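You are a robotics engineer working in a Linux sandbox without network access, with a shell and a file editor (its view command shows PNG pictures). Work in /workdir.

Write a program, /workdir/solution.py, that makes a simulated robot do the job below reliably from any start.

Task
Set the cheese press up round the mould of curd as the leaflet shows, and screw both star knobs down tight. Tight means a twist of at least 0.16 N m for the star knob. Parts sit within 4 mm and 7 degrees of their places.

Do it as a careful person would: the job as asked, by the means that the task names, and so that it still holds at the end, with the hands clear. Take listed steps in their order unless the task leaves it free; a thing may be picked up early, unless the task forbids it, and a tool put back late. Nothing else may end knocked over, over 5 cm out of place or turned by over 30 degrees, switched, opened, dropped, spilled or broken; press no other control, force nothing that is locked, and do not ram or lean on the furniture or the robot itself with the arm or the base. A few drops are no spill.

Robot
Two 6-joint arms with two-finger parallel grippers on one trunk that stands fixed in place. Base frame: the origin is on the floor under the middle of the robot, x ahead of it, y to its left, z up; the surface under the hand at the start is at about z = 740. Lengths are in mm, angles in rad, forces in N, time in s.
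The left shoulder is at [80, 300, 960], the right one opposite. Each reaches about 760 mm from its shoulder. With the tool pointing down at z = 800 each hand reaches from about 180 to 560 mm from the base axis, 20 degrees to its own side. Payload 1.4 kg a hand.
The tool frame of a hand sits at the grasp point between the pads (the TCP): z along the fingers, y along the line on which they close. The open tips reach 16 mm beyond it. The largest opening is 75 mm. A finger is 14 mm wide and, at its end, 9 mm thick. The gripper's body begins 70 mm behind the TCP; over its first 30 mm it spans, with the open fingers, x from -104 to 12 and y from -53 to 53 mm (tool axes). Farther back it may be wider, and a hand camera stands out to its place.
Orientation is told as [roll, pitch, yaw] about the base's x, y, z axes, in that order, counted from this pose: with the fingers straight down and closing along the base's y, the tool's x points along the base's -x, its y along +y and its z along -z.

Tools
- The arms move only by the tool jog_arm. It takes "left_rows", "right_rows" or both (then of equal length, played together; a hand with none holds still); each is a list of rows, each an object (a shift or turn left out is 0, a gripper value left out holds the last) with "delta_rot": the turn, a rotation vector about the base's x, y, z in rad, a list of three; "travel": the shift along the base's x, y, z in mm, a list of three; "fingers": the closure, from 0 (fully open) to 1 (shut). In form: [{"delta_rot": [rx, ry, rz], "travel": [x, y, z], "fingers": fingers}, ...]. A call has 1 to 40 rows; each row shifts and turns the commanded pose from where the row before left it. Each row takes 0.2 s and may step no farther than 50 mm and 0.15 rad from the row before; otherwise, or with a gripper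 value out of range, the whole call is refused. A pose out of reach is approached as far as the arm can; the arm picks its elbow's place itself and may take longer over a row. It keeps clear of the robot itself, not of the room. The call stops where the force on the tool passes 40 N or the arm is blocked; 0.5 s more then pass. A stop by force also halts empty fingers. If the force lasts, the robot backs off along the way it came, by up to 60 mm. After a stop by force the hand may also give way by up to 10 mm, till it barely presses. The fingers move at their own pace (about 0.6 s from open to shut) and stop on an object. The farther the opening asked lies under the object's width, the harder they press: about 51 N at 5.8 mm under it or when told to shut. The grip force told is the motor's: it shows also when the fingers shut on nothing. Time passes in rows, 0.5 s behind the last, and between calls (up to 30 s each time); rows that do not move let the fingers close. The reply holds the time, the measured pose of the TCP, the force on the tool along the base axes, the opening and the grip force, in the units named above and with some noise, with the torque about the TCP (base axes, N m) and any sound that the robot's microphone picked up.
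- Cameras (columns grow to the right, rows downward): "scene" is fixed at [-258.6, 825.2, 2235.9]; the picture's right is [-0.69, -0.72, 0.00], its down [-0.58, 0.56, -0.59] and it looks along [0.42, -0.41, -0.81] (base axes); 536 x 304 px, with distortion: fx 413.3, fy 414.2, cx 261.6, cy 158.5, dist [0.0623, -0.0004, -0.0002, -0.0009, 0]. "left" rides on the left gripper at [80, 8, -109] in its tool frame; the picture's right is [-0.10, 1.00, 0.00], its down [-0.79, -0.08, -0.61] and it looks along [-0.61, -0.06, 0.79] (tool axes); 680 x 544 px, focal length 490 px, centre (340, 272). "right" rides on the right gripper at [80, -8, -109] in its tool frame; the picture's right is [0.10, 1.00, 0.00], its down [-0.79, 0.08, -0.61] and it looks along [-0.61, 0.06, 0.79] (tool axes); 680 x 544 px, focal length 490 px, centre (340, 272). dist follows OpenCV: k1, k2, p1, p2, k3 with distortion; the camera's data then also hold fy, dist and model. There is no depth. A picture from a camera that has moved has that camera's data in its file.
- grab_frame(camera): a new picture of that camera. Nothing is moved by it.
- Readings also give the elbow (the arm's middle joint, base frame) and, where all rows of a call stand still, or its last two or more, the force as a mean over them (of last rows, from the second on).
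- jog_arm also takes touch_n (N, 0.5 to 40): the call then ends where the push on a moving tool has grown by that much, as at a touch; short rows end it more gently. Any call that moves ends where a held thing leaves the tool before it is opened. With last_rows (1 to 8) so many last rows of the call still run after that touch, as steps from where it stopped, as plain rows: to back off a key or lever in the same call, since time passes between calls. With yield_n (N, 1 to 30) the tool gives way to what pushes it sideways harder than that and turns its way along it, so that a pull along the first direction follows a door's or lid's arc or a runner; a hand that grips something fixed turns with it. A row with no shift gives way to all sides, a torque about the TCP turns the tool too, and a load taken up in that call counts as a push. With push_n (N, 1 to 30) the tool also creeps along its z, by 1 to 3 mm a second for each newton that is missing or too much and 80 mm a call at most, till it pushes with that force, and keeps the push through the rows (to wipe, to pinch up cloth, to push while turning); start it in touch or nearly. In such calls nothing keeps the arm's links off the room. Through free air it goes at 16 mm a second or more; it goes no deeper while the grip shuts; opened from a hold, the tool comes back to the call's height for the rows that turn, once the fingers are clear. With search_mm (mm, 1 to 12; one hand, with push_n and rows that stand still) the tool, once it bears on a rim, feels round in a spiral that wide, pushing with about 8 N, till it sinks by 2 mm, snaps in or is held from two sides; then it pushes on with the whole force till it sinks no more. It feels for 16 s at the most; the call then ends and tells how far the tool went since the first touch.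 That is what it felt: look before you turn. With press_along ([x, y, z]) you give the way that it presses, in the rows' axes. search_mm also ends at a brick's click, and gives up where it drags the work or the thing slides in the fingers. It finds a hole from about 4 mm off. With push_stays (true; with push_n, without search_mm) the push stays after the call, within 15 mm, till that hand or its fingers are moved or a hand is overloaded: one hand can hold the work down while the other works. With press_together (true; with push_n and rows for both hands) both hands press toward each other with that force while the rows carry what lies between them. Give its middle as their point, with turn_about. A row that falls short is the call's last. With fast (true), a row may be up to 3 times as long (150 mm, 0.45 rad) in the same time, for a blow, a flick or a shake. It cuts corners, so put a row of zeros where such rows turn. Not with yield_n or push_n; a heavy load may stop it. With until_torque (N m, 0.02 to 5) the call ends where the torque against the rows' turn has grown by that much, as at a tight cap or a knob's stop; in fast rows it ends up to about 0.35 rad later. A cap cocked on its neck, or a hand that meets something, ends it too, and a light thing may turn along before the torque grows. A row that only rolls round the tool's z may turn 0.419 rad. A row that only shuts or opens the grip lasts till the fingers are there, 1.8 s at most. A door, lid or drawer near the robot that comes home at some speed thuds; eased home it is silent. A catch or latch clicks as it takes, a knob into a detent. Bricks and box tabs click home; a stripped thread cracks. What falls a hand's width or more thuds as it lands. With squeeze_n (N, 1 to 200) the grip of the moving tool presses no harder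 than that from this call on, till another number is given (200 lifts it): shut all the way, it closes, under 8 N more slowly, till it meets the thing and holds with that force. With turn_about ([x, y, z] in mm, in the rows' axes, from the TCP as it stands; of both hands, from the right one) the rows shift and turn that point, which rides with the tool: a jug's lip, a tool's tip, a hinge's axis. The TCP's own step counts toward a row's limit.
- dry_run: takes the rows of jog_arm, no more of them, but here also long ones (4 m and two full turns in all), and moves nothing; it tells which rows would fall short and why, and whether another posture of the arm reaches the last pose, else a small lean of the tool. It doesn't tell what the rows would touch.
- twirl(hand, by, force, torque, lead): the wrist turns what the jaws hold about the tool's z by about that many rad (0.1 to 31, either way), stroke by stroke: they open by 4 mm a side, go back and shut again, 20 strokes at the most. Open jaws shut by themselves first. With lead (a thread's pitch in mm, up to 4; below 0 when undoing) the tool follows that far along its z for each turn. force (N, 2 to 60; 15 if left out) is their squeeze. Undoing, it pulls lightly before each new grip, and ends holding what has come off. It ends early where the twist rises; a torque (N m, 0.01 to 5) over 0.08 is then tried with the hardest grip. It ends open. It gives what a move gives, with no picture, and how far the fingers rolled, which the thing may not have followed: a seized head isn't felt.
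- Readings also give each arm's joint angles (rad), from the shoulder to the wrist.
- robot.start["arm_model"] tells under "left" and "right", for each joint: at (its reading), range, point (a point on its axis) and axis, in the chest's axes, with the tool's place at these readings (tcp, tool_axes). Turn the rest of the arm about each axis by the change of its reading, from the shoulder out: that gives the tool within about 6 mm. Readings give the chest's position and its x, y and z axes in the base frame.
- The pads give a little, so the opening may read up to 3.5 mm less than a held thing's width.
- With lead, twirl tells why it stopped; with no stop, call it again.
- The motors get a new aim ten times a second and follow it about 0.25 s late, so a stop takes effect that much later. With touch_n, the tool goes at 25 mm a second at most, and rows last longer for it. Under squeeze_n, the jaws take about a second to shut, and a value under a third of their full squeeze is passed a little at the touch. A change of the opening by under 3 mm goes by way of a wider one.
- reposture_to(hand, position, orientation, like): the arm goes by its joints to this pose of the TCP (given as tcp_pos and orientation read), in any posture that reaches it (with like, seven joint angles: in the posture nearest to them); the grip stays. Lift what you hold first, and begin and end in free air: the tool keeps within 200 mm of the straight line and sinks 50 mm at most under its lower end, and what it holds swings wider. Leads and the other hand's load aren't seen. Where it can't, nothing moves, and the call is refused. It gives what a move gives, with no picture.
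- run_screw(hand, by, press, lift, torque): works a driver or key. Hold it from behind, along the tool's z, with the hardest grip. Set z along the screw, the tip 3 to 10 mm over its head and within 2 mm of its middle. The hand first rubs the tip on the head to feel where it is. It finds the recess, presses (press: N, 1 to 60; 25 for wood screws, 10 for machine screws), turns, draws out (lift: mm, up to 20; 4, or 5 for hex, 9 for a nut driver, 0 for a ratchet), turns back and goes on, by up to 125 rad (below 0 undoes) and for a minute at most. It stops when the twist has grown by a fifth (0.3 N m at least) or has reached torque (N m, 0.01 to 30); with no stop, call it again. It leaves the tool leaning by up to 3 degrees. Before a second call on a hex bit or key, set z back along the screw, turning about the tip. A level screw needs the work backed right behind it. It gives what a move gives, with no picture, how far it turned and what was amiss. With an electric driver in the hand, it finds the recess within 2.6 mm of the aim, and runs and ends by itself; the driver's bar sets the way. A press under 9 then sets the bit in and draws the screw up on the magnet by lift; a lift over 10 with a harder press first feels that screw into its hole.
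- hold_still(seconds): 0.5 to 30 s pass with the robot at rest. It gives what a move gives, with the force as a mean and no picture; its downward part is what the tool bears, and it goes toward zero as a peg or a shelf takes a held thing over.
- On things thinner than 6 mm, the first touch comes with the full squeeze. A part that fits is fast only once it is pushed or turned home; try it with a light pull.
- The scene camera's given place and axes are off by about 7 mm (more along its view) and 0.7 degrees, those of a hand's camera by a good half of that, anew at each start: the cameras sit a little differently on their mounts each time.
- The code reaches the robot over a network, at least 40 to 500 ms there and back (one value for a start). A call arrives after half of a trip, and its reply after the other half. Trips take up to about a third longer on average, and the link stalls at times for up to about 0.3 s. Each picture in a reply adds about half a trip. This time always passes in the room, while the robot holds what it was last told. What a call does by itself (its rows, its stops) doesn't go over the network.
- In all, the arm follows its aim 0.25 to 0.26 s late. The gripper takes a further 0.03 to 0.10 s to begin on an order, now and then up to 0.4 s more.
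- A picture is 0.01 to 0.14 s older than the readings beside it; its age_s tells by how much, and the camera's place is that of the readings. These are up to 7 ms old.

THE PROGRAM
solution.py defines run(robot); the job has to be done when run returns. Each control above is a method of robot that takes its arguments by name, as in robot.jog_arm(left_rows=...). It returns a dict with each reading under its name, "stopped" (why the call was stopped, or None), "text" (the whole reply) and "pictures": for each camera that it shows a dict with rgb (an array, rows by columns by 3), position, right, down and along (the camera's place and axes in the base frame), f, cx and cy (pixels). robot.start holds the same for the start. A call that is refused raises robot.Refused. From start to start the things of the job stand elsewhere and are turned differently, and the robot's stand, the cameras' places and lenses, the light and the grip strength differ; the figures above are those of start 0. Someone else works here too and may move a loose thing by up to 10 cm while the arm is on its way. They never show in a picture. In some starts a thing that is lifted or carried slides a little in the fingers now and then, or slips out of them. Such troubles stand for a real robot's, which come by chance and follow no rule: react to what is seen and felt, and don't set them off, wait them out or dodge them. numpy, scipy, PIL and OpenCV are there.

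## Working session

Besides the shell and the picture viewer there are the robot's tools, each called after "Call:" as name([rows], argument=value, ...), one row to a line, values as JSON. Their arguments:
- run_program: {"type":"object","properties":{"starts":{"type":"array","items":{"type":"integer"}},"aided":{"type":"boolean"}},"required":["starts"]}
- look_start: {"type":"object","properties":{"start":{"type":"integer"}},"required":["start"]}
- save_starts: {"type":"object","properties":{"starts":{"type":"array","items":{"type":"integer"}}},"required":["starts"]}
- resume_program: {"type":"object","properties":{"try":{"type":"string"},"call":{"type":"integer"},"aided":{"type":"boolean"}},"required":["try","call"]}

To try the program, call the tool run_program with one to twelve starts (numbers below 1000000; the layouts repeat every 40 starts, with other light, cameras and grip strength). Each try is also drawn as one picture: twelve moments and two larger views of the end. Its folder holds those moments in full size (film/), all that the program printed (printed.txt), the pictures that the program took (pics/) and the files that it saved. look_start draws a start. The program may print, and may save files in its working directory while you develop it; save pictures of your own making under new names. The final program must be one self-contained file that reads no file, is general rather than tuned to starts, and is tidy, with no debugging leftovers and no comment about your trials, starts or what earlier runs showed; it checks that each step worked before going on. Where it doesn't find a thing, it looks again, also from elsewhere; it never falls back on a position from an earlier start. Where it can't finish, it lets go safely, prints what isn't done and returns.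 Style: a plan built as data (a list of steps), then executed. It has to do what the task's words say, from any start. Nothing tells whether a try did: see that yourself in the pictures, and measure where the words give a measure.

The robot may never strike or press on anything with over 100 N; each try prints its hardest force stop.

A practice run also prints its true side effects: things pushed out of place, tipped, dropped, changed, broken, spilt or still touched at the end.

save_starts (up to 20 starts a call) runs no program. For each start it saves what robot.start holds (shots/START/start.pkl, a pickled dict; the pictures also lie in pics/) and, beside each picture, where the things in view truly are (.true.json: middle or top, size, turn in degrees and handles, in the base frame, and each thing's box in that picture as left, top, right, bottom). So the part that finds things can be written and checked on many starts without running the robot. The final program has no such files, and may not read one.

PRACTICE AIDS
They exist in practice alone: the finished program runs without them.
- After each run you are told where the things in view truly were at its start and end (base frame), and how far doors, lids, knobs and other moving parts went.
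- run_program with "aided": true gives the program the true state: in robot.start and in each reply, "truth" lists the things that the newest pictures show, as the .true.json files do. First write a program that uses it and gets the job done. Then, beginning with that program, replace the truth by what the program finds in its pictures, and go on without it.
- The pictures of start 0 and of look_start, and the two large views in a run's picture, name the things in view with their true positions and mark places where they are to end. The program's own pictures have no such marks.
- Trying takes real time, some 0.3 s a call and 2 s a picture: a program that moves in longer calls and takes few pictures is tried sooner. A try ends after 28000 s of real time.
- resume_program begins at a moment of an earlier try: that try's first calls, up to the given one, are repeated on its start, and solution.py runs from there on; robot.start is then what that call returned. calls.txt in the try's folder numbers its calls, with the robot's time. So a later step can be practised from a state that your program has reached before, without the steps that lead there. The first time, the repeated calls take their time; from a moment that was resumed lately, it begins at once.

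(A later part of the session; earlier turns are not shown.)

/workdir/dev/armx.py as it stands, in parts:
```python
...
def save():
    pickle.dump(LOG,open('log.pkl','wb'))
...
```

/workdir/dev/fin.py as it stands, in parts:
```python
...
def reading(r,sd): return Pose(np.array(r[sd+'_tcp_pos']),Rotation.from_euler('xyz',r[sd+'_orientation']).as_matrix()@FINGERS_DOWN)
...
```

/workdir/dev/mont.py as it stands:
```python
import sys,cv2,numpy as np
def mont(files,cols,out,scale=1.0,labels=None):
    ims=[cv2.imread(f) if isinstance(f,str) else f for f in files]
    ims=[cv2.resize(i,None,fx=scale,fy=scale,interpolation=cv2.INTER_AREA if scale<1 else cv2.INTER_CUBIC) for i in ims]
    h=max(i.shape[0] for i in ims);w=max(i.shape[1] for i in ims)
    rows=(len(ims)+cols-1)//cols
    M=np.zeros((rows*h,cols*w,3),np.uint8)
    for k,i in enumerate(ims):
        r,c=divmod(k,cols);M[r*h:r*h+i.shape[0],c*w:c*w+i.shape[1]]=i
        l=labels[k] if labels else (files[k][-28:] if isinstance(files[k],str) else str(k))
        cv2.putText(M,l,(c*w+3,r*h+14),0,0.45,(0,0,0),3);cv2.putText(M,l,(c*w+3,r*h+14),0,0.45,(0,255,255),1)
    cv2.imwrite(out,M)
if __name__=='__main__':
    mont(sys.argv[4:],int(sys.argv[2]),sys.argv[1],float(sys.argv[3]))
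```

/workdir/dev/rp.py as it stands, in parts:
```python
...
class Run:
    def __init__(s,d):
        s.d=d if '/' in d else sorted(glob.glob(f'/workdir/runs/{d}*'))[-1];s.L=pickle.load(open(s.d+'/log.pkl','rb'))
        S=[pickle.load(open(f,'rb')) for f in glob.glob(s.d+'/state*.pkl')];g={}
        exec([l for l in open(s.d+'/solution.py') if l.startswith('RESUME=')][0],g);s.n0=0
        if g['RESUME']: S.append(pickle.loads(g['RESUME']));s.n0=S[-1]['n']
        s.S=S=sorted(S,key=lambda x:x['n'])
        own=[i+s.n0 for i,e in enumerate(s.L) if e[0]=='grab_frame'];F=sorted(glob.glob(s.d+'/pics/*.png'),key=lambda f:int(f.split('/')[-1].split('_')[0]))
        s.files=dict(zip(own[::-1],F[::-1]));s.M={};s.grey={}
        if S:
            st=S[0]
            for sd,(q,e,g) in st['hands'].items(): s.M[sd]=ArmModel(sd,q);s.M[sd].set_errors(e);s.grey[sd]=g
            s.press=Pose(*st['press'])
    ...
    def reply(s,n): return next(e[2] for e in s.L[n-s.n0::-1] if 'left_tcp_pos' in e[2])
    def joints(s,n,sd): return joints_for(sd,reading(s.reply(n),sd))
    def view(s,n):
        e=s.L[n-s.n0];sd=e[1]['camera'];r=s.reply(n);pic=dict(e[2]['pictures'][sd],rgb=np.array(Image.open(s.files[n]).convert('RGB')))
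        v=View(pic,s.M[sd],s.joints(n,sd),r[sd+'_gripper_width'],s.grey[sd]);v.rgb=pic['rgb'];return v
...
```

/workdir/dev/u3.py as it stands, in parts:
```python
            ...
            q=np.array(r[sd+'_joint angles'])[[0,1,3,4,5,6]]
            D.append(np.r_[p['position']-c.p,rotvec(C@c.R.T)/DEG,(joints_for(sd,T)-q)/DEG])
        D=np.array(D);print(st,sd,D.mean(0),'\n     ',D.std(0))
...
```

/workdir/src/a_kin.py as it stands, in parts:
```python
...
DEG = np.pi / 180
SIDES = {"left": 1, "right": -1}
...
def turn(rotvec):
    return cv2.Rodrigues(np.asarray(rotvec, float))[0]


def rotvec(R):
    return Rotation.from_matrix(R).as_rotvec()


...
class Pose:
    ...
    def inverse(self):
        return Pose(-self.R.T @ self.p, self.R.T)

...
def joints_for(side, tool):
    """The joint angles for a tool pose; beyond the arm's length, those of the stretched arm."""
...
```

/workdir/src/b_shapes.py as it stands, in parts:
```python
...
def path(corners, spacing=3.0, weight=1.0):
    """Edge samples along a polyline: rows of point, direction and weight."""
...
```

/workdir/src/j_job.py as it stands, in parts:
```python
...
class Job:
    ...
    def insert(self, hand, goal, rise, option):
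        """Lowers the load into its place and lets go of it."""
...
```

```bash
cd /workdir; for s in 61 71 65 42; do echo == $s; grep -nE "match|TROUBLE|placed|plan |lower|FEEL|TEXT" runs/014_start$s/lines.txt | cut -d: -f2- | awk '/TROUBLE/{t++} t<4' | tail -32 | cut -c1-190; done
```

```text
== 61
[45] plan whey tray [453.8 149.9 740.2] y29.6 l0.0 right tilt 47 cost 2.2 yaw 42>20 direct 3s
[49]  match whey tray None shift [8.7 5.5 2.1] 0.34 0.95
[50] TROUBLE the whey tray is not where it was
[53] plan whey tray [453.8 150.  740.2] y29.5 l0.0 right tilt 47 cost 2.2 yaw 42>20 direct 4s
[56]  match whey tray None shift [6.5 3.4 2.3] 0.39 0.92
[57] TROUBLE the whey tray is not where it was
[60] plan whey tray [453.7 150.2 740. ] y29.7 l0.0 right tilt 47 cost 2.2 yaw 42>20 direct 3s
[63]  match whey tray [462.  155.6 743.1] y26.4 l0.1 shift [8.3 5.4 3.1] 0.60 0.97
[64] TROUBLE the whey tray is not where it was
[67] plan whey tray [453.9 150.  740. ] y29.7 l0.0 right tilt 47 cost 2.2 yaw 42>20 direct 3s
[70]  match whey tray [461.8 154.9 743. ] y26.5 l0.0 shift [7.9 5.  3. ] 0.52 0.96
== 71
[45] plan whey tray [467.  230.5 739.2] y1.6 l0.0 left tilt 25 cost 2.4 yaw 14>-60 direct 3s
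[48]  match whey tray [466.4 232.1 740.8] y2.1 l0.0 shift [-0.6  1.6  1.6] 0.70 0.98
[50]  match whey tray [466.6 232.9 741.1] y2.3 l0.1 shift [0.2 0.7 0.2] 0.61 0.94
[62] lower whey tray left 2.7 of 14
[66] placed whey tray was [ 0.7 -2.7 25.2] y-79.3 l0.8 seen [ 1.1 -0.2 22.9] y-77.6 l0.2 0.65 n239
[70] plan mould [731.9 163.7 740.1] y-0.0 l0.0 left tilt 60 cost 1.6 yaw -10>10 direct 2s
[73]  match mould [731.7 163.2 740.5] y-0.0 l0.1 shift [-0.2 -0.5  0.4] 0.74 -0.35
[75]  match mould None shift [ 0.1 -2.3 -0.4] 0.56 -0.36
[77] TROUBLE the mould is not where it was
[81] plan mould [729.4 162.3 740.5] y-0.0 l0.1 left tilt 60 cost 1.6 yaw -10>10 direct 5s
[84]  match mould [729.9 164.8 740. ] y-0.1 l0.1 shift [ 0.5  2.5 -0.5] 0.72 -0.33
[86]  match mould None shift [-0.  -1.2  0.1] 0.60 -0.38
[87] TROUBLE the mould is not where it was
[90] plan mould [727.7 164.1 739.9] y-0.1 l0.1 left tilt 60 cost 1.6 yaw -10>10 direct 3s
[93]  match mould [727.8 166.1 740.4] y-0.1 l0.2 shift [0.2 2.1 0.5] 0.73 -0.35
[95]  match mould [728.3 165.6 740.3] y-0.1 l0.2 shift [ 0.4 -0.5 -0.1] 0.63 -0.40
[106] lower mould left 2.5 of 18
[109] placed mould was [ 0.8  0.7 29.8] y19.9 l0.2 seen [ 0.9 -0.7 29.9] y19.9 l0.8 0.73 n193
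[112] plan follower [702.7 324.5 739.9] y0.0 l0.0 left tilt 47 cost 0.7 yaw 20>-30 direct 1s
[115]  match follower [702.1 323.3 740.9] y0.0 l0.0 shift [-0.6 -1.2  1. ] 0.73 0.90
[117]  match follower [701.3 325.6 740.7] y0.0 l0.1 shift [-0.8  2.3 -0.2] 0.66 0.84
[129] lower follower left 2.0 of 25
[132] placed follower was [ 0.7 -3.2 82.5] y-49.9 l0.8 seen [-0.2 -0.1 84.7] y-49.9 l0.5 0.61 n90
[132] TROUBLE the follower does not sit right
[132] plan follower [554.4  -5.3 824.7] y-49.8 l0.5 left tilt 35 cost 1.8 yaw -30>-30 direct 3s
[135]  match follower [552.5  -4.9 824.3] y-49.8 l0.5 shift [-1.9  0.4 -0.5] 0.48 0.58
[137]  match follower None shift [ 0.3  0.9 -0.3] 0.50 0.40
== 65
[83] lower mould left 1.4 of 18
[86] placed mould was [-1.7 -0.8 27.9] y-59.7 l0.1 seen [ 0.4  0.7 28.1] y-59.7 l0.3 0.77 n226
[89] plan follower [555.  354.1 740.7] y0.0 l0.0 left tilt 15 cost 0.2 yaw 10>-29 direct 0s
[92]  match follower [554.5 354.4 740.4] y0.0 l0.0 shift [-0.5  0.3 -0.3] 0.70 0.98
[94]  match follower [554.5 353.6 740.2] y0.0 l0.0 shift [-0.  -0.7 -0.2] 0.69 0.95
[107] lower follower left 0.2 of 25
[111] placed follower was [ 0.9 -0.1 79.9] y-39.8 l0.3 seen [-0.1  0.9 83.1] y-39.8 l0.5 0.68 n104
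[114] plan pusher block [371.3 396.2 739.4] y-0.0 l0.0 left tilt 15 cost 1.6 yaw 20>-29 direct 1s
[116]  match pusher block [372.2 396.1 739.2] y-0.0 l0.1 shift [ 0.9 -0.1 -0.2] 0.79 0.97
[118]  match pusher block [372.2 395.4 739.1] y-0.0 l0.1 shift [ 0.  -0.7 -0.1] 0.77 0.96
[129] lower pusher block left -0.8 of 35
[132] placed pusher block was [-1.4 -1.7 90.1] y-49.9 l0.6 seen [-0.6  0.7 90.7] y-49.9 l0.4 0.83 n102
[135] plan bar [342.2 -42.6 741.6] y94.4 l0.0 right tilt 35 cost 2.4 yaw -266>-269 direct 2s
[138]  match bar [342.5 -44.2 742.1] y94.0 l0.1 shift [ 0.3 -1.6  0.5] 0.84 0.88
[140]  match bar [341.2 -42.4 742.1] y94.2 l0.2 shift [-1.3  1.8  0. ] 0.84 0.87
[152] lower bar left -0.9 of 79.0
[156] placed bar was [  0.9  -0.3 133.4] y90.0 l0.6 seen [  0.3  -0.8 133.6] y89.8 l0.3 0.85 n150
[159] plan spring [465.  -77.8 740. ] y-135.0 l0.0 right tilt 47 cost 3.6 yaw -265>51 direct 0s
[162]  match spring [465.7 -78.1 740.5] y-45.2 l0.0 shift [ 0.7 -0.3  0.6] 0.80 0.69
[164]  match spring [465.3 -78.6 741. ] y-45.3 l0.0 shift [-0.4 -0.5  0.4] 0.56 0.61
[177] lower spring left 32.0 of 61.0
[178]    TEXT heard: thud
[181] placed spring was [ 13.4 103.5 184.4] y-100.0 l6.9 seen [ -1.2  89.2 157.5] y-100.0 l0.2 0.41 n79
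[181] TROUBLE the spring does not sit right
[181] plan spring [452.9 136.3 897.5] y-99.2 l0.2 left tilt 25 cost 1.1 yaw -19>-19 direct 4s
[185]  match spring None shift [3.2 1.9 0.1] 0.56 0.00
[186] TROUBLE the spring is not where it was
[186] plan spring [452.9 136.3 897.5] y-99.2 l0.2 left tilt 25 cost 1.1 yaw -19>-19 direct 4s
[188]  match spring None shift [ 2.3  4.6 -0.1] 0.46 0.00
[189] TROUBLE the spring is not where it was
[189] plan spring [452.9 136.3 897.5] y-99.2 l0.2 left tilt 25 cost 1.1 yaw -19>-19 direct 4s
[191]  match spring None shift [4.5 3.3 0.2] 0.51 0.00
== 42
[187]  match spring [ 297.9 -255.5  741.1] y179.8 l0.0 shift [-0.3 -0.2  0.4] 0.60 0.80
[199] lower spring left -4.8 of 61.0
[203] placed spring was [ -0.7 -88.9 146.6] y-149.8 l0.3 seen [  0.6 -88.2 151.4] y-14.9 l0.5 0.82 n66
[206] plan collar [466.8 -91.  739.7] y0.0 l0.0 left tilt 35 cost 1.8 yaw -10>-40 direct 3s
[210]  match collar [467.9 -92.5 740.9] y0.0 l0.0 shift [ 1.  -1.5  1.3] 0.91 0.92
[212]  match collar [466.9 -92.1 741.8] y0.0 l0.0 shift [-0.9  0.4  0.8] 0.90 0.93
[222] lower collar left -5.5 of 29.0
[225] placed collar was [  2.   85.4 178.3] y-29.7 l1.2 seen [  2.2  86.5 177.4] y-29.7 l1.3 0.60 n87
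[225] TROUBLE the collar does not sit right
[225] plan collar [454.2 182.8 917.4] y-29.4 l1.3 left tilt 15 cost 1.2 yaw -19>-20 direct 4s
[228]  match collar [454.3 183.2 917.5] y-29.5 l1.3 shift [0.1 0.4 0.1] 0.69 0.70
[230]  match collar [453.8 182.5 917.7] y-29.5 l1.3 shift [-0.4 -0.7  0.2] 0.50 0.76
[242] lower collar left -5.7 of 29.0
[245] placed collar was [  1.9  88.4 178. ] y-39.7 l0.4 seen [ -0.3  88.5 179.7] y-39.7 l0.3 0.86 n87
[248] plan collar [ 438.2 -173.9  739.7] y-0.0 l0.0 right tilt 35 cost 1.3 yaw 20>40 direct 3s
[251]  match collar [ 438.6 -173.4  739.8] y-0.0 l0.0 shift [0.4 0.5 0.1] 0.93 0.87
[253]  match collar [ 438.2 -173.1  739.8] y-0.0 l0.0 shift [-0.4  0.3 -0. ] 0.91 0.86
[265] lower collar left -2.9 of 29.0
[269] placed collar was [  0.7 -87.2 179.2] y19.7 l0.5 seen [ -0.4 -88.  184. ] y19.7 l0.2 0.89 n87
[272] plan star knob [ 335.  -185.1  740.2] y-7.0 l0.0 left tilt 42 cost 0.3 yaw -67>-20 direct 0s
[276]  match star knob None shift [-2.3 -7.7  0.4] 0.46 0.34
[277] TROUBLE the star knob is not where it was
[282] plan star knob [ 503.9 -273.3  741. ] y20.5 l0.0 right tilt 53 cost 0.4 yaw 8>50 direct 0s
[285]  match star knob [ 502.6 -274.5  740. ] y23.0 l0.0 shift [-1.3 -1.2 -1. ] 0.66 0.38
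[287]  match star knob [ 502.8 -272.6  738.3] y22.0 l0.0 shift [ 0.2  1.9 -1.7] 0.60 0.50
[299] lower star knob left 1.6 of 4.0
[304] placed star knob was [ -0.1  87.5 210.9] y42.1 l0.7 seen [  0.   88.  211.3] y42.0 l0.3 0.80 n91
[321] plan star knob [ 334.7 -185.1  740.4] y49.5 l0.0 left tilt 42 cost 0.4 yaw -59>-50 direct 1s
[324]  match star knob None shift [-1.6 -6.3  0.9] 0.45 0.40
[325] TROUBLE the star knob is not where it was
[328] plan star knob [ 334.8 -184.9  740.6] y50.6 l0.0 left tilt 42 cost 0.4 yaw -57>-50 direct 1s
[331]  match star knob None shift [-1.3 -7.1  1. ] 0.41 0.31
```

```bash
cd /workdir; export OMP_NUM_THREADS=1; cat > dev/ovs.py <<'E'
"""ovs.py size run:glob ..."""
import sys,glob,os,cv2;sys.path.insert(0,'/workdir/dev')
from mont import mont
S=int(sys.argv[1]);F=[];N=[]
for a in sys.argv[2:]:
    r,ns=a.split(':');d=sorted(glob.glob(f'/workdir/runs/{r}*'))[-1]
    for n in ns.split(','):
        k,_,t=n.partition('_')
        for f in sorted(glob.glob(f'{d}/ov/{int(k):03d}_{t}*')): F.append(f);N.append(d.split('start')[-1]+' '+os.path.basename(f)[:-4])
I=[cv2.imread(f) for f in F]
I=[cv2.resize(i,None,fx=S/i.shape[1],fy=S/i.shape[1],interpolation=cv2.INTER_AREA if S<i.shape[1] else cv2.INTER_CUBIC) for i in I]
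mont(I,min(len(I),1560//S),'/workdir/dev/m1.png',1,N);print(len(F))
E
python dev/ovs.py 380 014_start61:49,63 014_start71:75,132_pl,135,137 014_start65:111_pl,181_pl 014_start42:225_pl,245_pl,276,324; sed -n '/^\[164\]/,/^\[181\]/p' runs/014_start65/lines.txt | cut -c1-200
```

```text
12
[164]  match spring [465.3 -78.6 741. ] y-45.3 l0.0 shift [-0.4 -0.5  0.4] 0.56 0.61
[165]   mv r 1 [466. -87. 773.] err [-0.2 -0.3 -0.3] [0.2 0.  0. ] F [-0.3, 0.1, -0.5] w 44.9  
[166]   open r 0 -> 20.2 53.8 
[167]   mv r 1 [464. -88. 799.] err [-0.4 -0.8 -5.6] [-0.4  0.4 -0.1] F [4.2, 0.5, -1.2] w 20.2  
[168]  load shift [3.4 0.1 1.6] turn [-0.1  1.3  0.1] 0.57
[169]   mv r 3 [446. 131. 998.] err [-1.2  0.3  2.5] [-0.5 -0.2  0.1] F [-1.5, -2.7, -1.2] w 20.0  
[170]  load shift [-0.5  0.4  0.8] turn [-0.3 -0.2  0.3] 0.60
[170]  assembly [-0.1  0.2  0. ] 0.43 n23
[171]   mv r 1 [445. 130. 993.] err [0.4 1.4 1.8] [-0.  -0.1 -0. ] F [0.4, 0.3, 0.7] w 20.0  
[172]  load shift [-0.3  0.2  0.4] turn [-0.  -0.2  0. ] 0.57
[172]  assembly [-0.  0.  0.] 0.43 n28
[173]   mv r 1 [445. 130. 990.] err [-0.2 -1.2 -7.3] [-0.5  0.4  0. ] F [1.1, 2.0, -1.0] w 20.0  
[174]   mv r 1 [445. 130. 990.] err [ 0.5 -0.4  0. ] [0.  0.2 0.1] F [-1.1, 0.5, -0.6] w 20.0  
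[175]   mv r 1 [445. 130. 988.] err [0.2 0.5 2.3] [0.1 0.1 0.1] F [-0.7, 0.9, 0.0] w 20.0  
[176]   mv r 1 [445. 130. 914.] err [-0.3  0.4 70.7] [0.1 0.1 0.1] F [0.7, -0.1, -0.7] w 20.0 stopped in row 2 (right hand): the force on the tool changed by as much as  
[177]   mv r 1 [445. 130. 914.] err [10.4 12.7 44. ] [ 5.1 -4.6 -0.3] F [-1.8, -0.1, 6.8] w 20.0  
[177] lower spring left 32.0 of 61.0
[178]    TEXT heard: thud
[178]   open r 31 -> 30.8 0.2 
[179]   mv r 1 [421. 108. 960.] err [-0.5 -2.4 -8.4] [-0.7  0.5  0.1] F [2.3, 0.5, 1.0] w 30.8  
[180]   mv r 1 [421. 108. 960.] err [-0.7 -2.1 -4.1] [-0.8  0.5 -0.2] F [0.4, -0.1, -1.0] w 30.8  
[181]  assembly [0.8 0.  1.8] 0.42 n108
```

View /workdir/dev/m1.png

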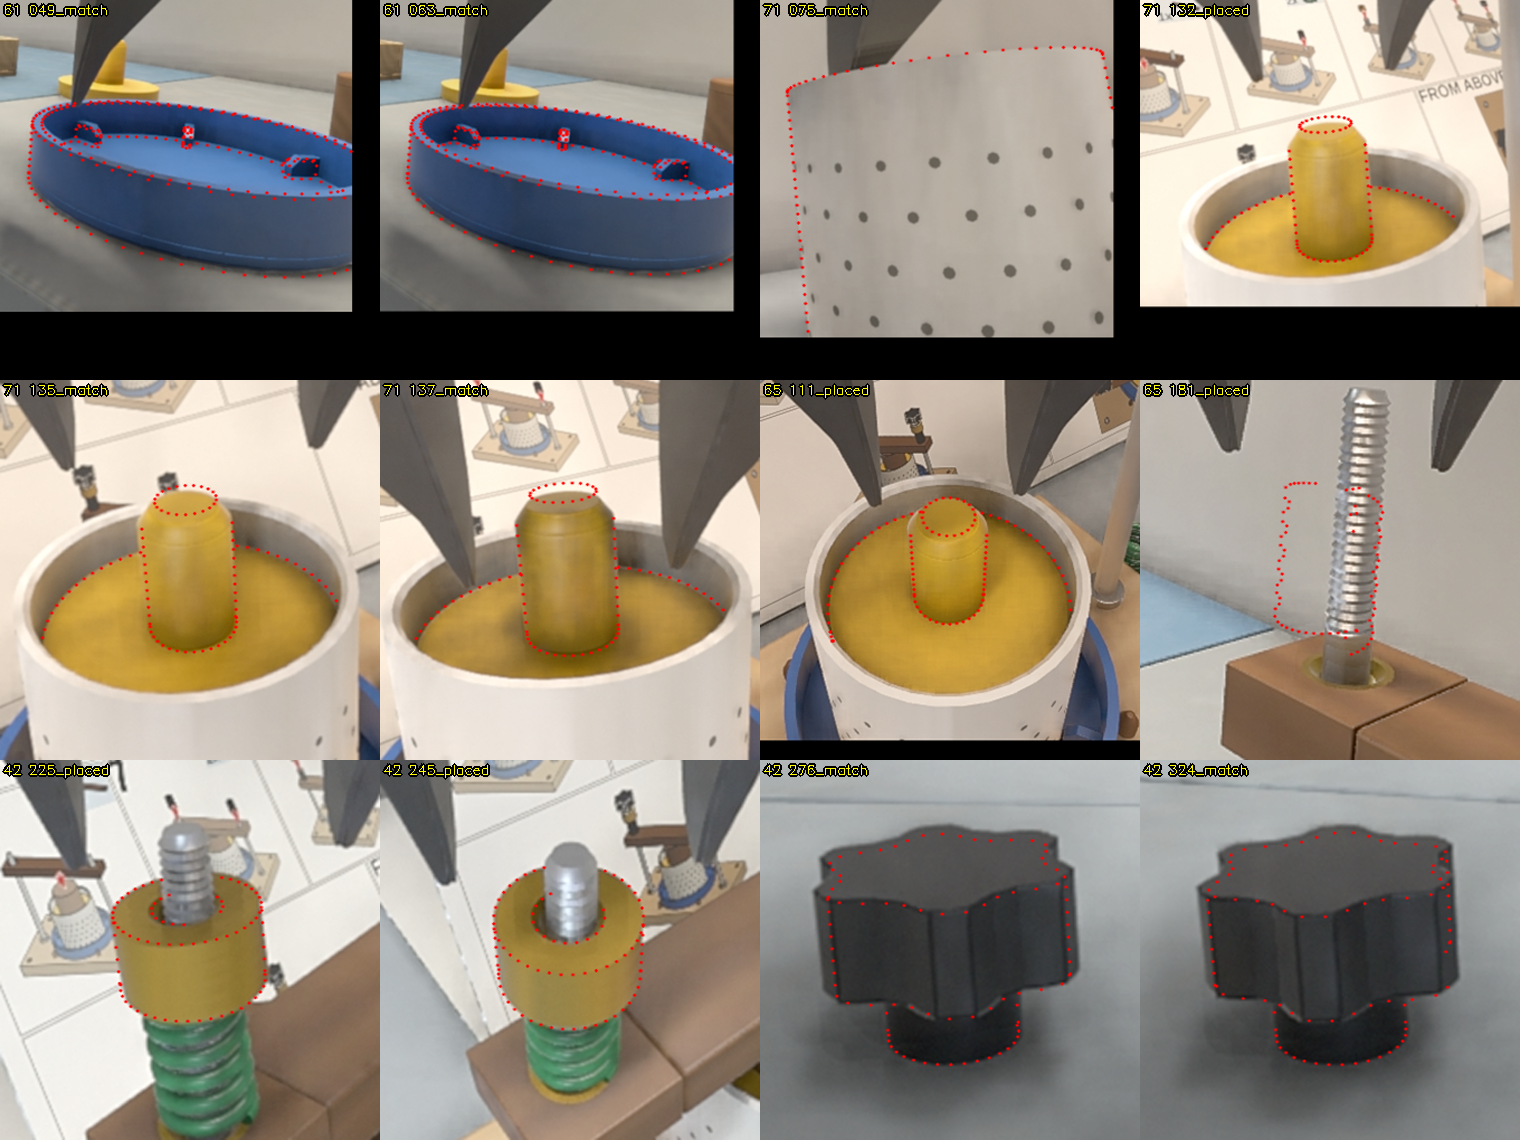

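```bash
cd /workdir; export OMP_NUM_THREADS=1; cat dev/fin.py; cat > dev/z1.py <<'E'
from rp import *
np.set_printoptions(linewidth=200,suppress=True,precision=1)
R=Run(sys.argv[1]);sd=sys.argv[2];lo,hi=int(sys.argv[3]),int(sys.argv[4])
cmd=reading(R.L[0][2],sd);qc=joints_for(sd,cmd);qm=qc.copy();t=0
for n,(a,kw,r) in enumerate(R.L):
    if a!='jog_arm' or sd+'_rows' not in kw: continue
    for row in kw[sd+'_rows']:
        cmd=Pose(cmd.p+row.get('travel',0),turn(row.get('delta_rot',[0,0,0]))@cmd.R)
    m=reading(r,sd)
    if r['stopped']: cmd=m
    q=joints_for(sd,cmd);q2=joints_for(sd,m)
    if lo<=n<=hi: print(n,len(kw[sd+'_rows']),'%.1f'%r['t'],'dcmd',(q-qc)*1e3,'dmeas',(q2-qm)*1e3,'lag',(q2-q)*1e3,m.p-cmd.p,'STOP' if r['stopped'] else '')
    qc,qm=q,q2
E
python dev/z1.py 014_start65 right 130 180
```

```text
import sys,glob,pickle,time
sys.path.insert(0,'/workdir/dev')
from mont import mont
for _f in sorted(glob.glob('/workdir/src/*.py')): exec(compile(open(_f).read(),_f,'exec'))
np.set_printoptions(linewidth=200,suppress=True,precision=2)
def reading(r,sd): return Pose(np.array(r[sd+'_tcp_pos']),Rotation.from_euler('xyz',r[sd+'_orientation']).as_matrix()@FINGERS_DOWN)
def mkview(e,M,grey):
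    sd=e[1];v=View(e[3],M[sd],joints_for(sd,reading(e[5],sd)),e[5][sd+'_gripper_width'],grey[sd]);v.rgb=e[3]['rgb'];v.tag=e[2];return v
def draw(v,bodies,z=1,crop=False,gamma=.7,others=(),pad=25):
    img=(255*(v.rgb[:,:,::-1]/255.)**gamma*(0.7+0.3*v.free[...,None])).astype(np.uint8)
    U=[v.outline(b,[o for o in bodies if o is not b]+list(others))[1] for b in bodies];o=np.zeros(2)
    if crop and len(U[0]):
        lo,hi=U[0].min(0),U[0].max(0);r=int((hi-lo).max()/2+pad);o=((lo+hi)/2-r).round();z=crop/(2*r)
        img=cv2.warpAffine(img,np.array([[1,0,-o[0]],[0,1,-o[1]]]),(2*r,2*r))
    img=cv2.resize(img,None,fx=z,fy=z,interpolation=cv2.INTER_CUBIC)
    for k,uu in enumerate(U):
        for u in uu: cv2.circle(img,tuple((((u-o+.5)*z-.5)*16).round().astype(int).tolist()),14,[(0,0,255),(0,255,0),(255,0,255)][min(k,2)],-1,cv2.LINE_AA,4)
    return img[::-1,::-1].copy()
def calrun(path,verbose=False):
    L=pickle.load(open(path,'rb'));P=[e for e in L if e[0]=='pic'];M={s:ArmModel(s,np.array([0,.473,1.623,1.049,1.57,0])) for s in SIDES};S=[];press=None
    grey={s:table_grey([e for e in P if e[1]==s][0][3]['rgb']) for s in SIDES}
    for sd in SIDES:
        for e in [e for e in P if e[1]==sd and e[2]=='finger'][:1]:
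            S.append(sight_fingers(mkview(e,M,grey)));calibrate(list(M.values()),S,press or upright(0,0))
        for e in [e for e in P if e[1]==sd and e[2]=='cal']:
            v=mkview(e,M,grey);r=find_board(v);s=sight_press(v,r) if r else None
            if s: S.append(s);press,ms=calibrate(list(M.values()),S,press or r)
            if verbose: print(sd,r and r.p,s is not None,press and press.p)
    if verbose:
        print(ms,heading(press.R[:,0])/DEG)
        for m in M.values(): print(m.errors*np.r_[[1/DEG]*6,1,1,1,[1/DEG]*3,1,1,1])
    return L,P,M,grey,press,S
134 10 336.6 dcmd [1068.7  347.1 -166.4   52.3  110.6  311.7] dmeas [1063.7  343.1 -163.3   46.5  107.4  304. ] lag [-0.5 -5.   9.7 -8.1  4.7 -2.2] [ 0.3 -1.1 -0.9] 
136 11 350.1 dcmd [ -472.6   101.2   555.3  -680.2  -596.9 -1344.6] dmeas [ -469.4   101.9   555.6  -681.6  -591.4 -1331.4] lag [ 2.8 -4.2 10.  -9.4 10.2 11. ] [-1.5 -1.1 -1.2] 
137 2 351.4 dcmd [0. 0. 0. 0. 0. 0.] dmeas [ -0.8   2.   -4.8   3.4   0.2 -10.7] lag [ 2.  -2.2  5.2 -6.  10.4  0.2] [-0.1 -1.1 -0.9] 
139 8 354.9 dcmd [  77.8  126.2   35.4 -224.7    0.8  106.3] dmeas [  75.5  121.8   37.1 -228.8   -8.6  103.5] lag [ -0.3  -6.7   6.9 -10.1   1.   -2.5] [0.9 0.  1. ] 
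141 2 357.2 dcmd [ 8.7  5.  -1.6  2.9 10.1  5.5] dmeas [ 5.7  9.8 -5.3  8.7  5.8  2.8] lag [-3.3 -2.   3.1 -4.3 -3.4 -5.2] [ 0.6 -0.4  0.3] 
142 2 359.0 dcmd [0. 0. 0. 0. 0. 0.] dmeas [ 1.9  1.3 -5.2  6.5  1.3  1.7] lag [-1.4 -0.7 -2.1  2.3 -2.1 -3.5] [0.7 0.1 0.6] 
143 4 360.5 dcmd [  0.  -83.7 -19.4 102.9   0.    0. ] dmeas [  1.3 -72.2 -11.6 100.7  17.    3.8] lag [-0.1 10.8  5.8  0.1 14.9  0.3] [-3.2 -3.7 -5.3] 
145 17 366.3 dcmd [  106.7   232.4 -1236.    880.2    23.7   187.5] dmeas [  107.7   221.4 -1222.    877.2    30.5   190.2] lag [ 1.  -0.2 19.7 -2.9 21.7  3. ] [-1.2 -3.9 -6.7] 
147 2 369.0 dcmd [ -4.6   1.8  15.5 -14.9 -10.   -0.9] dmeas [ -2.9  -2.   23.  -20.4  -9.4  -0.5] lag [ 2.6 -3.9 27.2 -8.4 22.2  3.3] [-1.9 -3.4 -7. ] 
149 2 371.7 dcmd [-1.5  0.5 10.4 -8.8 -0.7 -0.1] dmeas [-2.4  2.4  2.8 -3.7 -0.6 -2.7] lag [ 1.8 -2.  19.5 -3.3 22.3  0.7] [-1.3 -3.7 -5.9] 
150 2 372.8 dcmd [  0.9  -3.4  18.1 -14.2  -0.    2.6] dmeas [  0.6  -2.4  26.3 -21.3  -1.3   0.7] lag [  1.5  -1.   27.7 -10.4  21.1  -1.2] [-1.3 -3.6 -8.4] 
151 24 373.9 dcmd [  1.2  -2.4  40.7 -11.7  30.8   0.8] dmeas [-0.4 -1.4 13.  -1.3  9.7  2.1] lag [0. 0. 0. 0. 0. 0.] [0. 0. 0.] STOP
152 23 379.2 dcmd [   0.6   21.7  310.4 -344.4   -8.5   -0.2] dmeas [  -1.     6.3  293.7 -312.8  -19.8   -3.9] lag [ -1.7 -15.4 -16.7  31.6 -11.3  -3.7] [-1.7  0.3 11.1] 
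153 2 380.7 dcmd [0. 0. 0. 0. 0. 0.] dmeas [-0.5 -0.2 -2.5  5.2 -0.2  1.5] lag [ -2.2 -15.6 -19.2  36.8 -11.5  -2.3] [-2.1 -0.1 11.7] 
154 6 382.6 dcmd [-59.4 -62.7 -63.7 163.  -15.1 -67.7] dmeas [-57.7 -42.2 -46.  125.   -6.  -68.5] lag [-0.5  5.  -1.5 -1.2 -2.4 -3. ] [ 0.5  0.3 -1.6] 
155 2 384.0 dcmd [ -1.9 -14.1 -28.3  43.3  -9.   -0.1] dmeas [ -3.2 -20.4 -18.4  32.7 -10.8   0.4] lag [ -1.7  -1.3   8.4 -11.7  -4.1  -2.6] [ 0.9  0.2 -1.2] 
157 12 387.9 dcmd [ 121.3   74.  -223.8  305.5  577.7 1122.8] dmeas [ 122.1   63.7 -231.1  311.   581.8 1116.8] lag [ -1.  -11.6   1.1  -6.3   0.1  -8.6] [ 1.6 -0.   4.1] 
158 2 389.2 dcmd [0. 0. 0. 0. 0. 0.] dmeas [  0.1   6.9 -11.2   7.2   0.1   0.1] lag [ -0.9  -4.6 -10.1   1.    0.2  -8.5] [2.1 0.3 4.1] 
160 14 394.8 dcmd [ -306.6    93.5   544.8  -672.3  -803.1 -1403.3] dmeas [ -304.3    86.5   562.3  -684.4  -807.9 -1396.9] lag [  1.4 -11.6   7.4 -11.1  -4.7  -2.2] [1.3 1.6 3.7] 
161 2 396.1 dcmd [0. 0. 0. 0. 0. 0.] dmeas [-0.6  3.3  0.2 -1.8 -4.2  1.7] lag [  0.8  -8.3   7.6 -12.9  -9.   -0.5] [1.  1.9 2.7] 
163 8 400.3 dcmd [  76.6   81.4    2.6 -153.1    7.   104.8] dmeas [  72.9   76.    -0.6 -146.8    4.   102.6] lag [ -2.9 -13.7   4.4  -6.6 -11.9  -2.6] [2.4 1.1 6.1] 
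165 2 401.9 dcmd [ 3.1  2.8  7.2 -8.3  3.8  2.1] dmeas [  1.1   3.3   9.5 -10.3  -0.5   0.2] lag [ -4.9 -13.2   6.7  -8.7 -16.2  -4.5] [2.2 0.7 5.8] 
166 2 403.4 dcmd [0. 0. 0. 0. 0. 0.] dmeas [ 0.3  2.1 -2.5 11.3  0.1 -4.4] lag [ -4.6 -11.1   4.1   2.6 -16.1  -9. ] [0.5 0.3 5.2] 
167 4 404.9 dcmd [  0.  -59.3 -15.   74.1   0.    0. ] dmeas [  0.3 -44.2 -20.9  73.7   5.5   0.8] lag [ -4.3   4.   -1.8   2.2 -10.6  -8.2] [ 0.2 -0.4 -0.4] 
169 20 411.6 dcmd [ 571.5 -143.4 -500.6   -9.8  891.2 1388.2] dmeas [ 579.2 -156.6 -488.8  -18.7  907.8 1388. ] lag [ 3.4 -9.2 10.  -6.7  6.  -8.4] [-1.  -0.2  2.1] 
171 2 414.1 dcmd [ -2.2  -3.2  38.1 -34.7  -2.    1.1] dmeas [ -0.3   3.8  19.6 -23.3   1.    1.9] lag [ 5.3 -2.2 -8.5  4.7  9.  -7.6] [-0.6  1.2  4. ] 
173 2 417.1 dcmd [ -2.2  -6.7  28.1 -18.6  -3.   -1.3] dmeas [ -3.6  -2.3  43.4 -27.4  -4.3  -2.2] lag [ 4.   2.3  6.8 -4.   7.7 -8.5] [-0.8  0.  -3.3] 
174 2 418.3 dcmd [  1.3  -4.5 -15.1   8.7   1.2   0.9] dmeas [ -1.2  -3.1 -18.7  12.5  -3.8  -0.1] lag [ 1.4  3.7  3.2 -0.2  2.7 -9.5] [-0.3 -0.4 -3.3] 
175 2 419.4 dcmd [  2.6  -2.   12.5 -12.2   5.1   1. ] dmeas [ 1.8 -0.5  1.4 -3.8  1.5  1. ] lag [ 0.6  5.1 -7.9  8.2 -1.  -9.5] [-0.1  0.  -0.9] 
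176 21 420.5 dcmd [  1.4   3.5  16.3 -13.4  -0.5  -8.9] dmeas [  0.7  -1.6  24.2 -21.6   0.5   0.6] lag [0. 0. 0. 0. 0. 0.] [0. 0. 0.] STOP
177 19 425.0 dcmd [   0.    37.   222.1 -258.9    3.1   -0.6] dmeas [   2.9   -7.8  195.4 -307.5   10.7    2.1] lag [  2.8 -44.8 -26.7 -48.7   7.6   2.6] [10.5 12.9 43.7] 
178 2 426.4 dcmd [0. 0. 0. 0. 0. 0.] dmeas [-3.  31.6 15.9 38.7 -4.1 -0.7] lag [ -0.2 -13.2 -10.8 -10.    3.5   2. ] [ 3.8  3.5 13.1] 
179 6 428.2 dcmd [  10.5 -176.   148.2   29.7    7.8    7.1] dmeas [   7.7 -166.4  155.9   28.     5.1    2.5] lag [ -3.   -3.5  -3.1 -11.7   0.7  -2.7] [3.4 1.1 4.8] 
180 2 429.5 dcmd [  2.8  -8.4 -11.7   4.5   2.9   4.4] dmeas [  2.9  -2.6 -13.6  16.8   8.1   4.7] lag [-2.9  2.3 -4.9  0.6  5.9 -2.3] [ 2.6 -1.   0.7] 
```

```bash
cd /workdir; export OMP_NUM_THREADS=1; cat > dev/z2.py <<'E'
from rp import *
np.set_printoptions(linewidth=200,suppress=True,precision=2)
for run in sys.argv[1:]:
    R=Run(run);D=[]
    for n,(a,kw,r) in enumerate(R.L):
        if a!='grab_frame': continue
        sd=kw['camera'];pic=r['pictures'][sd];cam=Pose(np.array(pic['position']),np.array([pic['right'],pic['down'],pic['along']]).T)
        t=cam@R.M[sd].given_mount.inverse();m=reading(R.reply(n),sd)
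        D.append(np.r_[t.p-m.p,rotvec(t.R@m.R.T)/DEG,pic.get('age_s',-1)])
        if n<0: print(n,sd,D[-1])
    D=np.array(D);print(run,len(D),'rms',np.sqrt((D**2).mean(0)),'max',np.abs(D).max(0))
print(r.keys(),pic.keys());print([e[2]['text'] for e in R.L if e[0]=='grab_frame'][3]); print(pic['position'],pic['right'])
E
python dev/z2.py 014_start65 014_start47 014_start42
```

```text
014_start65 67 rms [0.39 1.43 0.25 0.04 0.04 0.04 0.09] max [0.78 2.13 0.59 0.08 0.12 0.11 0.11]
014_start47 112 rms [0.57 1.23 0.42 0.1  0.12 0.09 0.03] max [1.37 3.08 0.91 0.19 0.21 0.18 0.05]
014_start42 121 rms [0.88 0.99 0.31 0.06 0.06 0.06 0.11] max [1.55 2.02 0.68 0.15 0.13 0.15 0.12]
dict_keys(['stopped', 'text', 't', 'left_tcp_pos', 'left_orientation', 'left_wrist_force', 'left_torque', 'left_gripper_width', 'left_finger_force', 'left_joint angles', 'left_elbow', 'right_tcp_pos', 'right_orientation', 'right_wrist_force', 'right_torque', 'right_gripper_width', 'right_finger_force', 'right_joint angles', 'right_elbow', "left joints allow a turn about the tool's z of", 'chest position', 'chest axes', 'pictures']) dict_keys(['position', 'right', 'down', 'along', 'f', 'cx', 'cy', 'age_s'])
taken
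[260.5 -43.4 833.8] [0.88 0.46 0.12]
```

```bash
cd /workdir; export OMP_NUM_THREADS=1; cat > dev/z2.py <<'E'
from rp import *
np.set_printoptions(linewidth=200,suppress=True,precision=2)
for run in sys.argv[1:]:
  R=Run(run)
  for side in SIDES:
    D=[]
    for n,(a,kw,r) in enumerate(R.L):
        if a!='grab_frame' or kw['camera']!=side: continue
        sd=kw['camera'];pic=r['pictures'][sd];cam=Pose(np.array(pic['position']),np.array([pic['right'],pic['down'],pic['along']]).T)
        t=cam@R.M[sd].given_mount.inverse();m=reading(R.reply(n),sd);d=m.inverse()@t
        D.append(np.r_[d.p,rotvec(d.R)/DEG])
    D=np.array(D);print(run,side,len(D),'mean',D.mean(0),'sd',D.std(0),'max',np.abs(D-D.mean(0)).max(0))
E
python dev/z2.py 014_start65 014_start47 014_start42 014_start61
```

```text
014_start65 left 44 mean [-0.32 -1.53 -0.06 -0.01  0.02 -0.01] sd [0.75 0.45 0.31 0.04 0.04 0.04] max [1.56 1.4  0.72 0.08 0.09 0.08]
014_start65 right 23 mean [ 0.19  0.38  0.03 -0.02  0.01  0.02] sd [0.24 0.15 0.2  0.03 0.04 0.04] max [0.45 0.4  0.46 0.07 0.07 0.09]
014_start47 left 38 mean [-0.02  1.79 -0.07  0.03  0.06 -0.12] sd [0.57 0.44 1.05 0.07 0.09 0.05] max [1.24 1.27 1.99 0.15 0.19 0.13]
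014_start47 right 74 mean [ 0.38 -0.38  0.23 -0.    0.12 -0.07] sd [0.36 0.18 0.27 0.08 0.04 0.06] max [0.84 0.43 0.59 0.23 0.11 0.14]
014_start42 left 72 mean [-1.24 -0.49  0.17 -0.   -0.05 -0.05] sd [0.5  0.77 0.4  0.05 0.04 0.05] max [1.88 1.53 0.86 0.13 0.12 0.16]
014_start42 right 49 mean [ 0.52  0.16 -0.13  0.04 -0.01 -0.05] sd [0.19 0.26 0.21 0.05 0.05 0.04] max [0.57 0.82 0.49 0.12 0.16 0.09]
014_start61 left 18 mean [ 0.98  1.55 -0.54  0.04  0.03 -0.1 ] sd [0.31 0.34 0.24 0.05 0.04 0.03] max [0.58 1.06 0.61 0.11 0.07 0.07]
014_start61 right 17 mean [ 0.15 -0.28  0.28 -0.    0.07 -0.06] sd [0.27 0.17 0.15 0.06 0.04 0.04] max [0.64 0.38 0.35 0.11 0.09 0.07]
```

```bash
cd /workdir; export OMP_NUM_THREADS=1; cat > dev/z2.py <<'E'
from rp import *
np.set_printoptions(linewidth=200,suppress=True,precision=2)
for run in sys.argv[1:]:
  R=Run(run)
  for side in SIDES:
    D=[];A=[];Q=[]
    for n,(a,kw,r) in enumerate(R.L):
        if a!='grab_frame' or kw['camera']!=side: continue
        sd=kw['camera'];pic=r['pictures'][sd];cam=Pose(np.array(pic['position']),np.array([pic['right'],pic['down'],pic['along']]).T)
        t=cam@R.M[sd].given_mount.inverse();m=reading(R.reply(n),sd);D.append(t.p-m.p);A.append(np.c_[np.eye(3),m.R])
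        Q.append(np.delete(np.array(R.reply(n)[sd+'_joint angles']),2)-R.joints(n,sd))
    A=np.vstack(A);D=np.concatenate(D);x=np.linalg.lstsq(A,D,rcond=None)[0];e=(D-A@x).reshape(-1,3);print(run,side,x,'res',e.std(0),np.abs(e).max(0),'q',np.mean(Q,0)*1e3,np.std(Q,0)*1e3)
  print(R.L[0][2]['chest position'],R.L[0][2]['chest axes'])
E
python dev/z2.py 014_start65 014_start47 014_start42 014_start61
```

```text
014_start65 left [-0.22 -1.81 -0.17 -0.03  0.02 -0.39] res [0.16 0.18 0.19] [0.29 0.4  0.6 ] q [ 0.08 -0.07  0.31 -0.33  0.19  0.27] [0.65 1.07 1.56 1.38 0.98 0.83]
014_start65 right [-0.44  0.3  -0.22  0.09 -0.07 -0.21] res [0.13 0.13 0.14] [0.36 0.24 0.28] q [ 0.06  0.12 -0.42  0.49  0.02 -0.1 ] [0.46 1.08 1.46 1.44 0.65 0.75]
[0.0, -0.0, 960.0] [[1.0, 0.0, 0.0], [0.0, 1.0, 0.0], [0.0, 0.0, 1.0]]
014_start47 left [ 0.95  1.79  0.03  0.04  0.15 -0.16] res [0.23 0.32 0.26] [0.76 1.14 0.63] q [-0.05  0.02 -0.06  0.04  0.15 -0.08] [0.56 1.18 1.95 1.96 0.95 0.87]
014_start47 right [ 0.31 -0.59 -0.15  0.38  0.17  0.09] res [0.15 0.17 0.19] [0.36 0.48 0.51] q [-0.03 -0.01  0.14 -0.14  0.09  0.05] [0.67 0.94 1.34 1.39 0.99 1.06]
[-0.0, 0.0, 960.0] [[1.0, 0.0, 0.0], [0.0, 1.0, 0.0], [0.0, 0.0, 1.0]]
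014_start42 left [ 1.06 -1.34  0.16  0.01  0.09 -0.21] res [0.19 0.24 0.14] [0.72 0.83 0.33] q [ 0.01 -0.19  0.28 -0.39 -0.    0.01] [0.76 0.98 1.42 1.38 0.9  0.87]
014_start42 right [-0.38 -0.14 -0.34  0.08  0.08 -0.32] res [0.2  0.19 0.17] [0.56 0.57 0.48] q [-0.06 -0.14  0.34 -0.22  0.07  0.05] [0.69 0.98 1.49 1.29 1.08 0.94]
[0.1, -0.2, 960.1] [[1.0, 0.0, 0.0], [0.0, 1.0, 0.0], [0.0, 0.0, 1.0]]
014_start61 left [-0.44  1.65 -0.18 -0.04  0.25 -0.4 ] res [0.18 0.11 0.13] [0.45 0.21 0.27] q [-0.15 -0.33  0.41 -0.59  0.03  0.02] [0.71 0.9  1.08 1.05 1.13 1.1 ]
014_start61 right [ 0.35 -0.25 -0.11  0.25  0.07  0.14] res [0.21 0.09 0.18] [0.57 0.22 0.41] q [-0.08 -0.12  0.67 -0.2   0.45 -0.14] [0.7  0.8  1.89 1.22 0.93 0.79]
[0.1, -0.1, 960.0] [[1.0, 0.0, 0.0], [0.0, 1.0, 0.0], [0.0, 0.0, 1.0]]
```

```bash
cd /workdir; export OMP_NUM_THREADS=1; cat > dev/z3.py <<'E'
from rp import *
np.set_printoptions(linewidth=200,suppress=True,precision=1)
rows=[]
for d in sorted(glob.glob('/workdir/runs/014*')):
  R=Run(d)
  for sd in SIDES:
    cmd=reading(R.L[0][2],sd);qc=joints_for(sd,cmd);qm=qc.copy();seg=0;prev=np.zeros(6);m0=cmd
    for n,(a,kw,r) in enumerate(R.L):
        if a!='jog_arm' or sd+'_rows' not in kw: continue
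        c0=cmd
        for row in kw[sd+'_rows']:
            cmd=Pose(cmd.p+row.get('travel',0),turn(row.get('delta_rot',[0,0,0]))@cmd.R)
        m=reading(r,sd)
        if r['stopped']: cmd=m;seg+=1
        q=joints_for(sd,cmd);q2=joints_for(sd,m)
        if not r['stopped'] and 'until_torque' not in kw and 'touch_n' not in kw: rows.append(np.r_[q-qc,q2-qm,q2-q,cmd.p-c0.p,m.p-m0.p,seg,len(kw[sd+'_rows']),q,n])
        qc,qm,m0=q,q2,m
X=np.array(rows);np.save('dev/lag.npy',X)
dc,dm,lag,pc,pm=X[:,:6]*1e3,X[:,6:12]*1e3,X[:,12:18]*1e3,X[:,18:21],X[:,21:24]
s=np.linalg.norm(pc,axis=1)
for lo,hi in((0,.01),(.01,3),(3,6),(6,12),(12,30),(30,100),(100,999)):
    k=(s>=lo)&(s<hi);e=pm[k]-pc[k];print(lo,hi,k.sum(),'cart err rms',np.sqrt((e**2).mean(0)),'max',np.abs(e).max(0),'joint',np.sqrt(((dm-dc)[k]**2).mean(0)))
k=X[:,24]==0
print('first seg lag mean',lag[k].mean(0),'sd',lag[k].std(0),k.sum())
for j in range(6):
    print('joint',j,[ (lo,int(kk.sum()),round(lag[kk,j].mean(),1),round(lag[kk,j].std(),1)) for lo,hi in((-9999,-100),(-100,-20),(-20,-5),(-5,5),(5,20),(20,100),(100,9999)) for kk in [k&(dc[:,j]>=lo)&(dc[:,j]<hi)] if kk.sum()])
E
python dev/z3.py | sed 's/np.float64//g'
```

```text
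0 0.01 164 cart err rms [0.8 0.9 2.7] max [ 6.7  9.4 30.6] joint [1.3 3.7 5.6 6.7 2.5 2.3]
0.01 3 144 cart err rms [0.9 0.7 1.5] max [3.5 2.9 5.9] joint [1.4 4.3 7.5 7.2 3.3 5.5]
3 6 100 cart err rms [0.9 1.2 1.7] max [2.4 3.6 7.3] joint [ 2.8  7.4 11.8 14.7  5.3 19.5]
6 12 60 cart err rms [0.9 1.2 1.9] max [2.5 3.1 4.5] joint [ 3.7  6.6  9.6  8.7  7.9 12.2]
12 30 56 cart err rms [4.1 2.6 8.8] max [12.4  7.4 24. ] joint [ 1.6 14.6  7.6  8.5  3.6  2.6]
30 100 156 cart err rms [1.7 1.4 4.2] max [ 7.1  6.8 15.1] joint [ 3.5 10.2 10.  12.   5.5  4.7]
100 999 322 cart err rms [1.6 1.6 2.8] max [5.2 8.6 9.4] joint [ 6.  10.4 12.   9.4  6.4  6.3]
first seg lag mean [-0.1 -0.7  3.8  1.2  1.   1.3] sd [2.8 7.5 8.5 9.3 5.2 3.8] 312
joint 0 [(-9999, 87, (0.9), (3.0)), (-100, 8, (2.1), (1.2)), (-20, 9, (2.7), (2.7)), (-5, 90, (0.2), (2.2)), (5, 13, (-2.2), (2.3)), (20, 14, (-1.3), (2.8)), (100, 91, (-1.3), (2.7))]
joint 1 [(-9999, 89, (2.2), (5.3)), (-100, 24, (7.2), (10.9)), (-20, 8, (4.7), (9.0)), (-5, 57, (0.0), (8.1)), (5, 20, (-3.1), (4.4)), (20, 22, (-2.2), (6.7)), (100, 92, (-5.6), (4.3))]
joint 2 [(-9999, 83, (6.5), (9.3)), (-100, 31, (4.9), (7.3)), (-20, 15, (8.2), (5.0)), (-5, 49, (2.0), (7.2)), (5, 32, (3.3), (9.7)), (20, 23, (1.0), (9.8)), (100, 79, (1.8), (7.3))]
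joint 3 [(-9999, 64, (0.6), (6.7)), (-100, 49, (2.7), (10.3)), (-20, 34, (7.7), (13.0)), (-5, 46, (0.7), (7.9)), (5, 9, (-4.1), (5.6)), (20, 52, (-0.6), (9.1)), (100, 58, (-0.5), (8.1))]
joint 4 [(-9999, 63, (4.0), (3.8)), (-100, 8, (2.9), (2.7)), (-20, 16, (5.1), (6.9)), (-5, 117, (1.4), (5.1)), (5, 32, (-3.0), (3.9)), (20, 17, (-0.5), (6.1)), (100, 59, (-2.0), (3.2))]
joint 5 [(-9999, 74, (3.2), (3.6)), (-100, 7, (5.0), (4.0)), (-20, 23, (2.1), (3.3)), (-5, 102, (1.8), (3.1)), (5, 23, (-0.3), (3.2)), (20, 15, (-0.3), (3.8)), (100, 68, (-1.0), (3.5))]
```

```bash
cd /workdir; export OMP_NUM_THREADS=1; python dev/ovs.py 500 014_start65:168,170,172,181_as; grep -hE "assembly" runs/014*/lines.txt | awk '{print $(NF-1), $NF}' | tr -d n | python -c "
import sys,numpy as np
X=np.loadtxt(sys.stdin);print(len(X),np.percentile(X,[5,25,50,75,95],axis=0))"
```

```text
6
184 [[2.7000e-01 5.1150e+01]
 [4.6000e-01 1.2275e+02]
 [5.5000e-01 2.5250e+02]
 [6.5000e-01 4.1850e+02]
 [7.5000e-01 5.6165e+02]]
```

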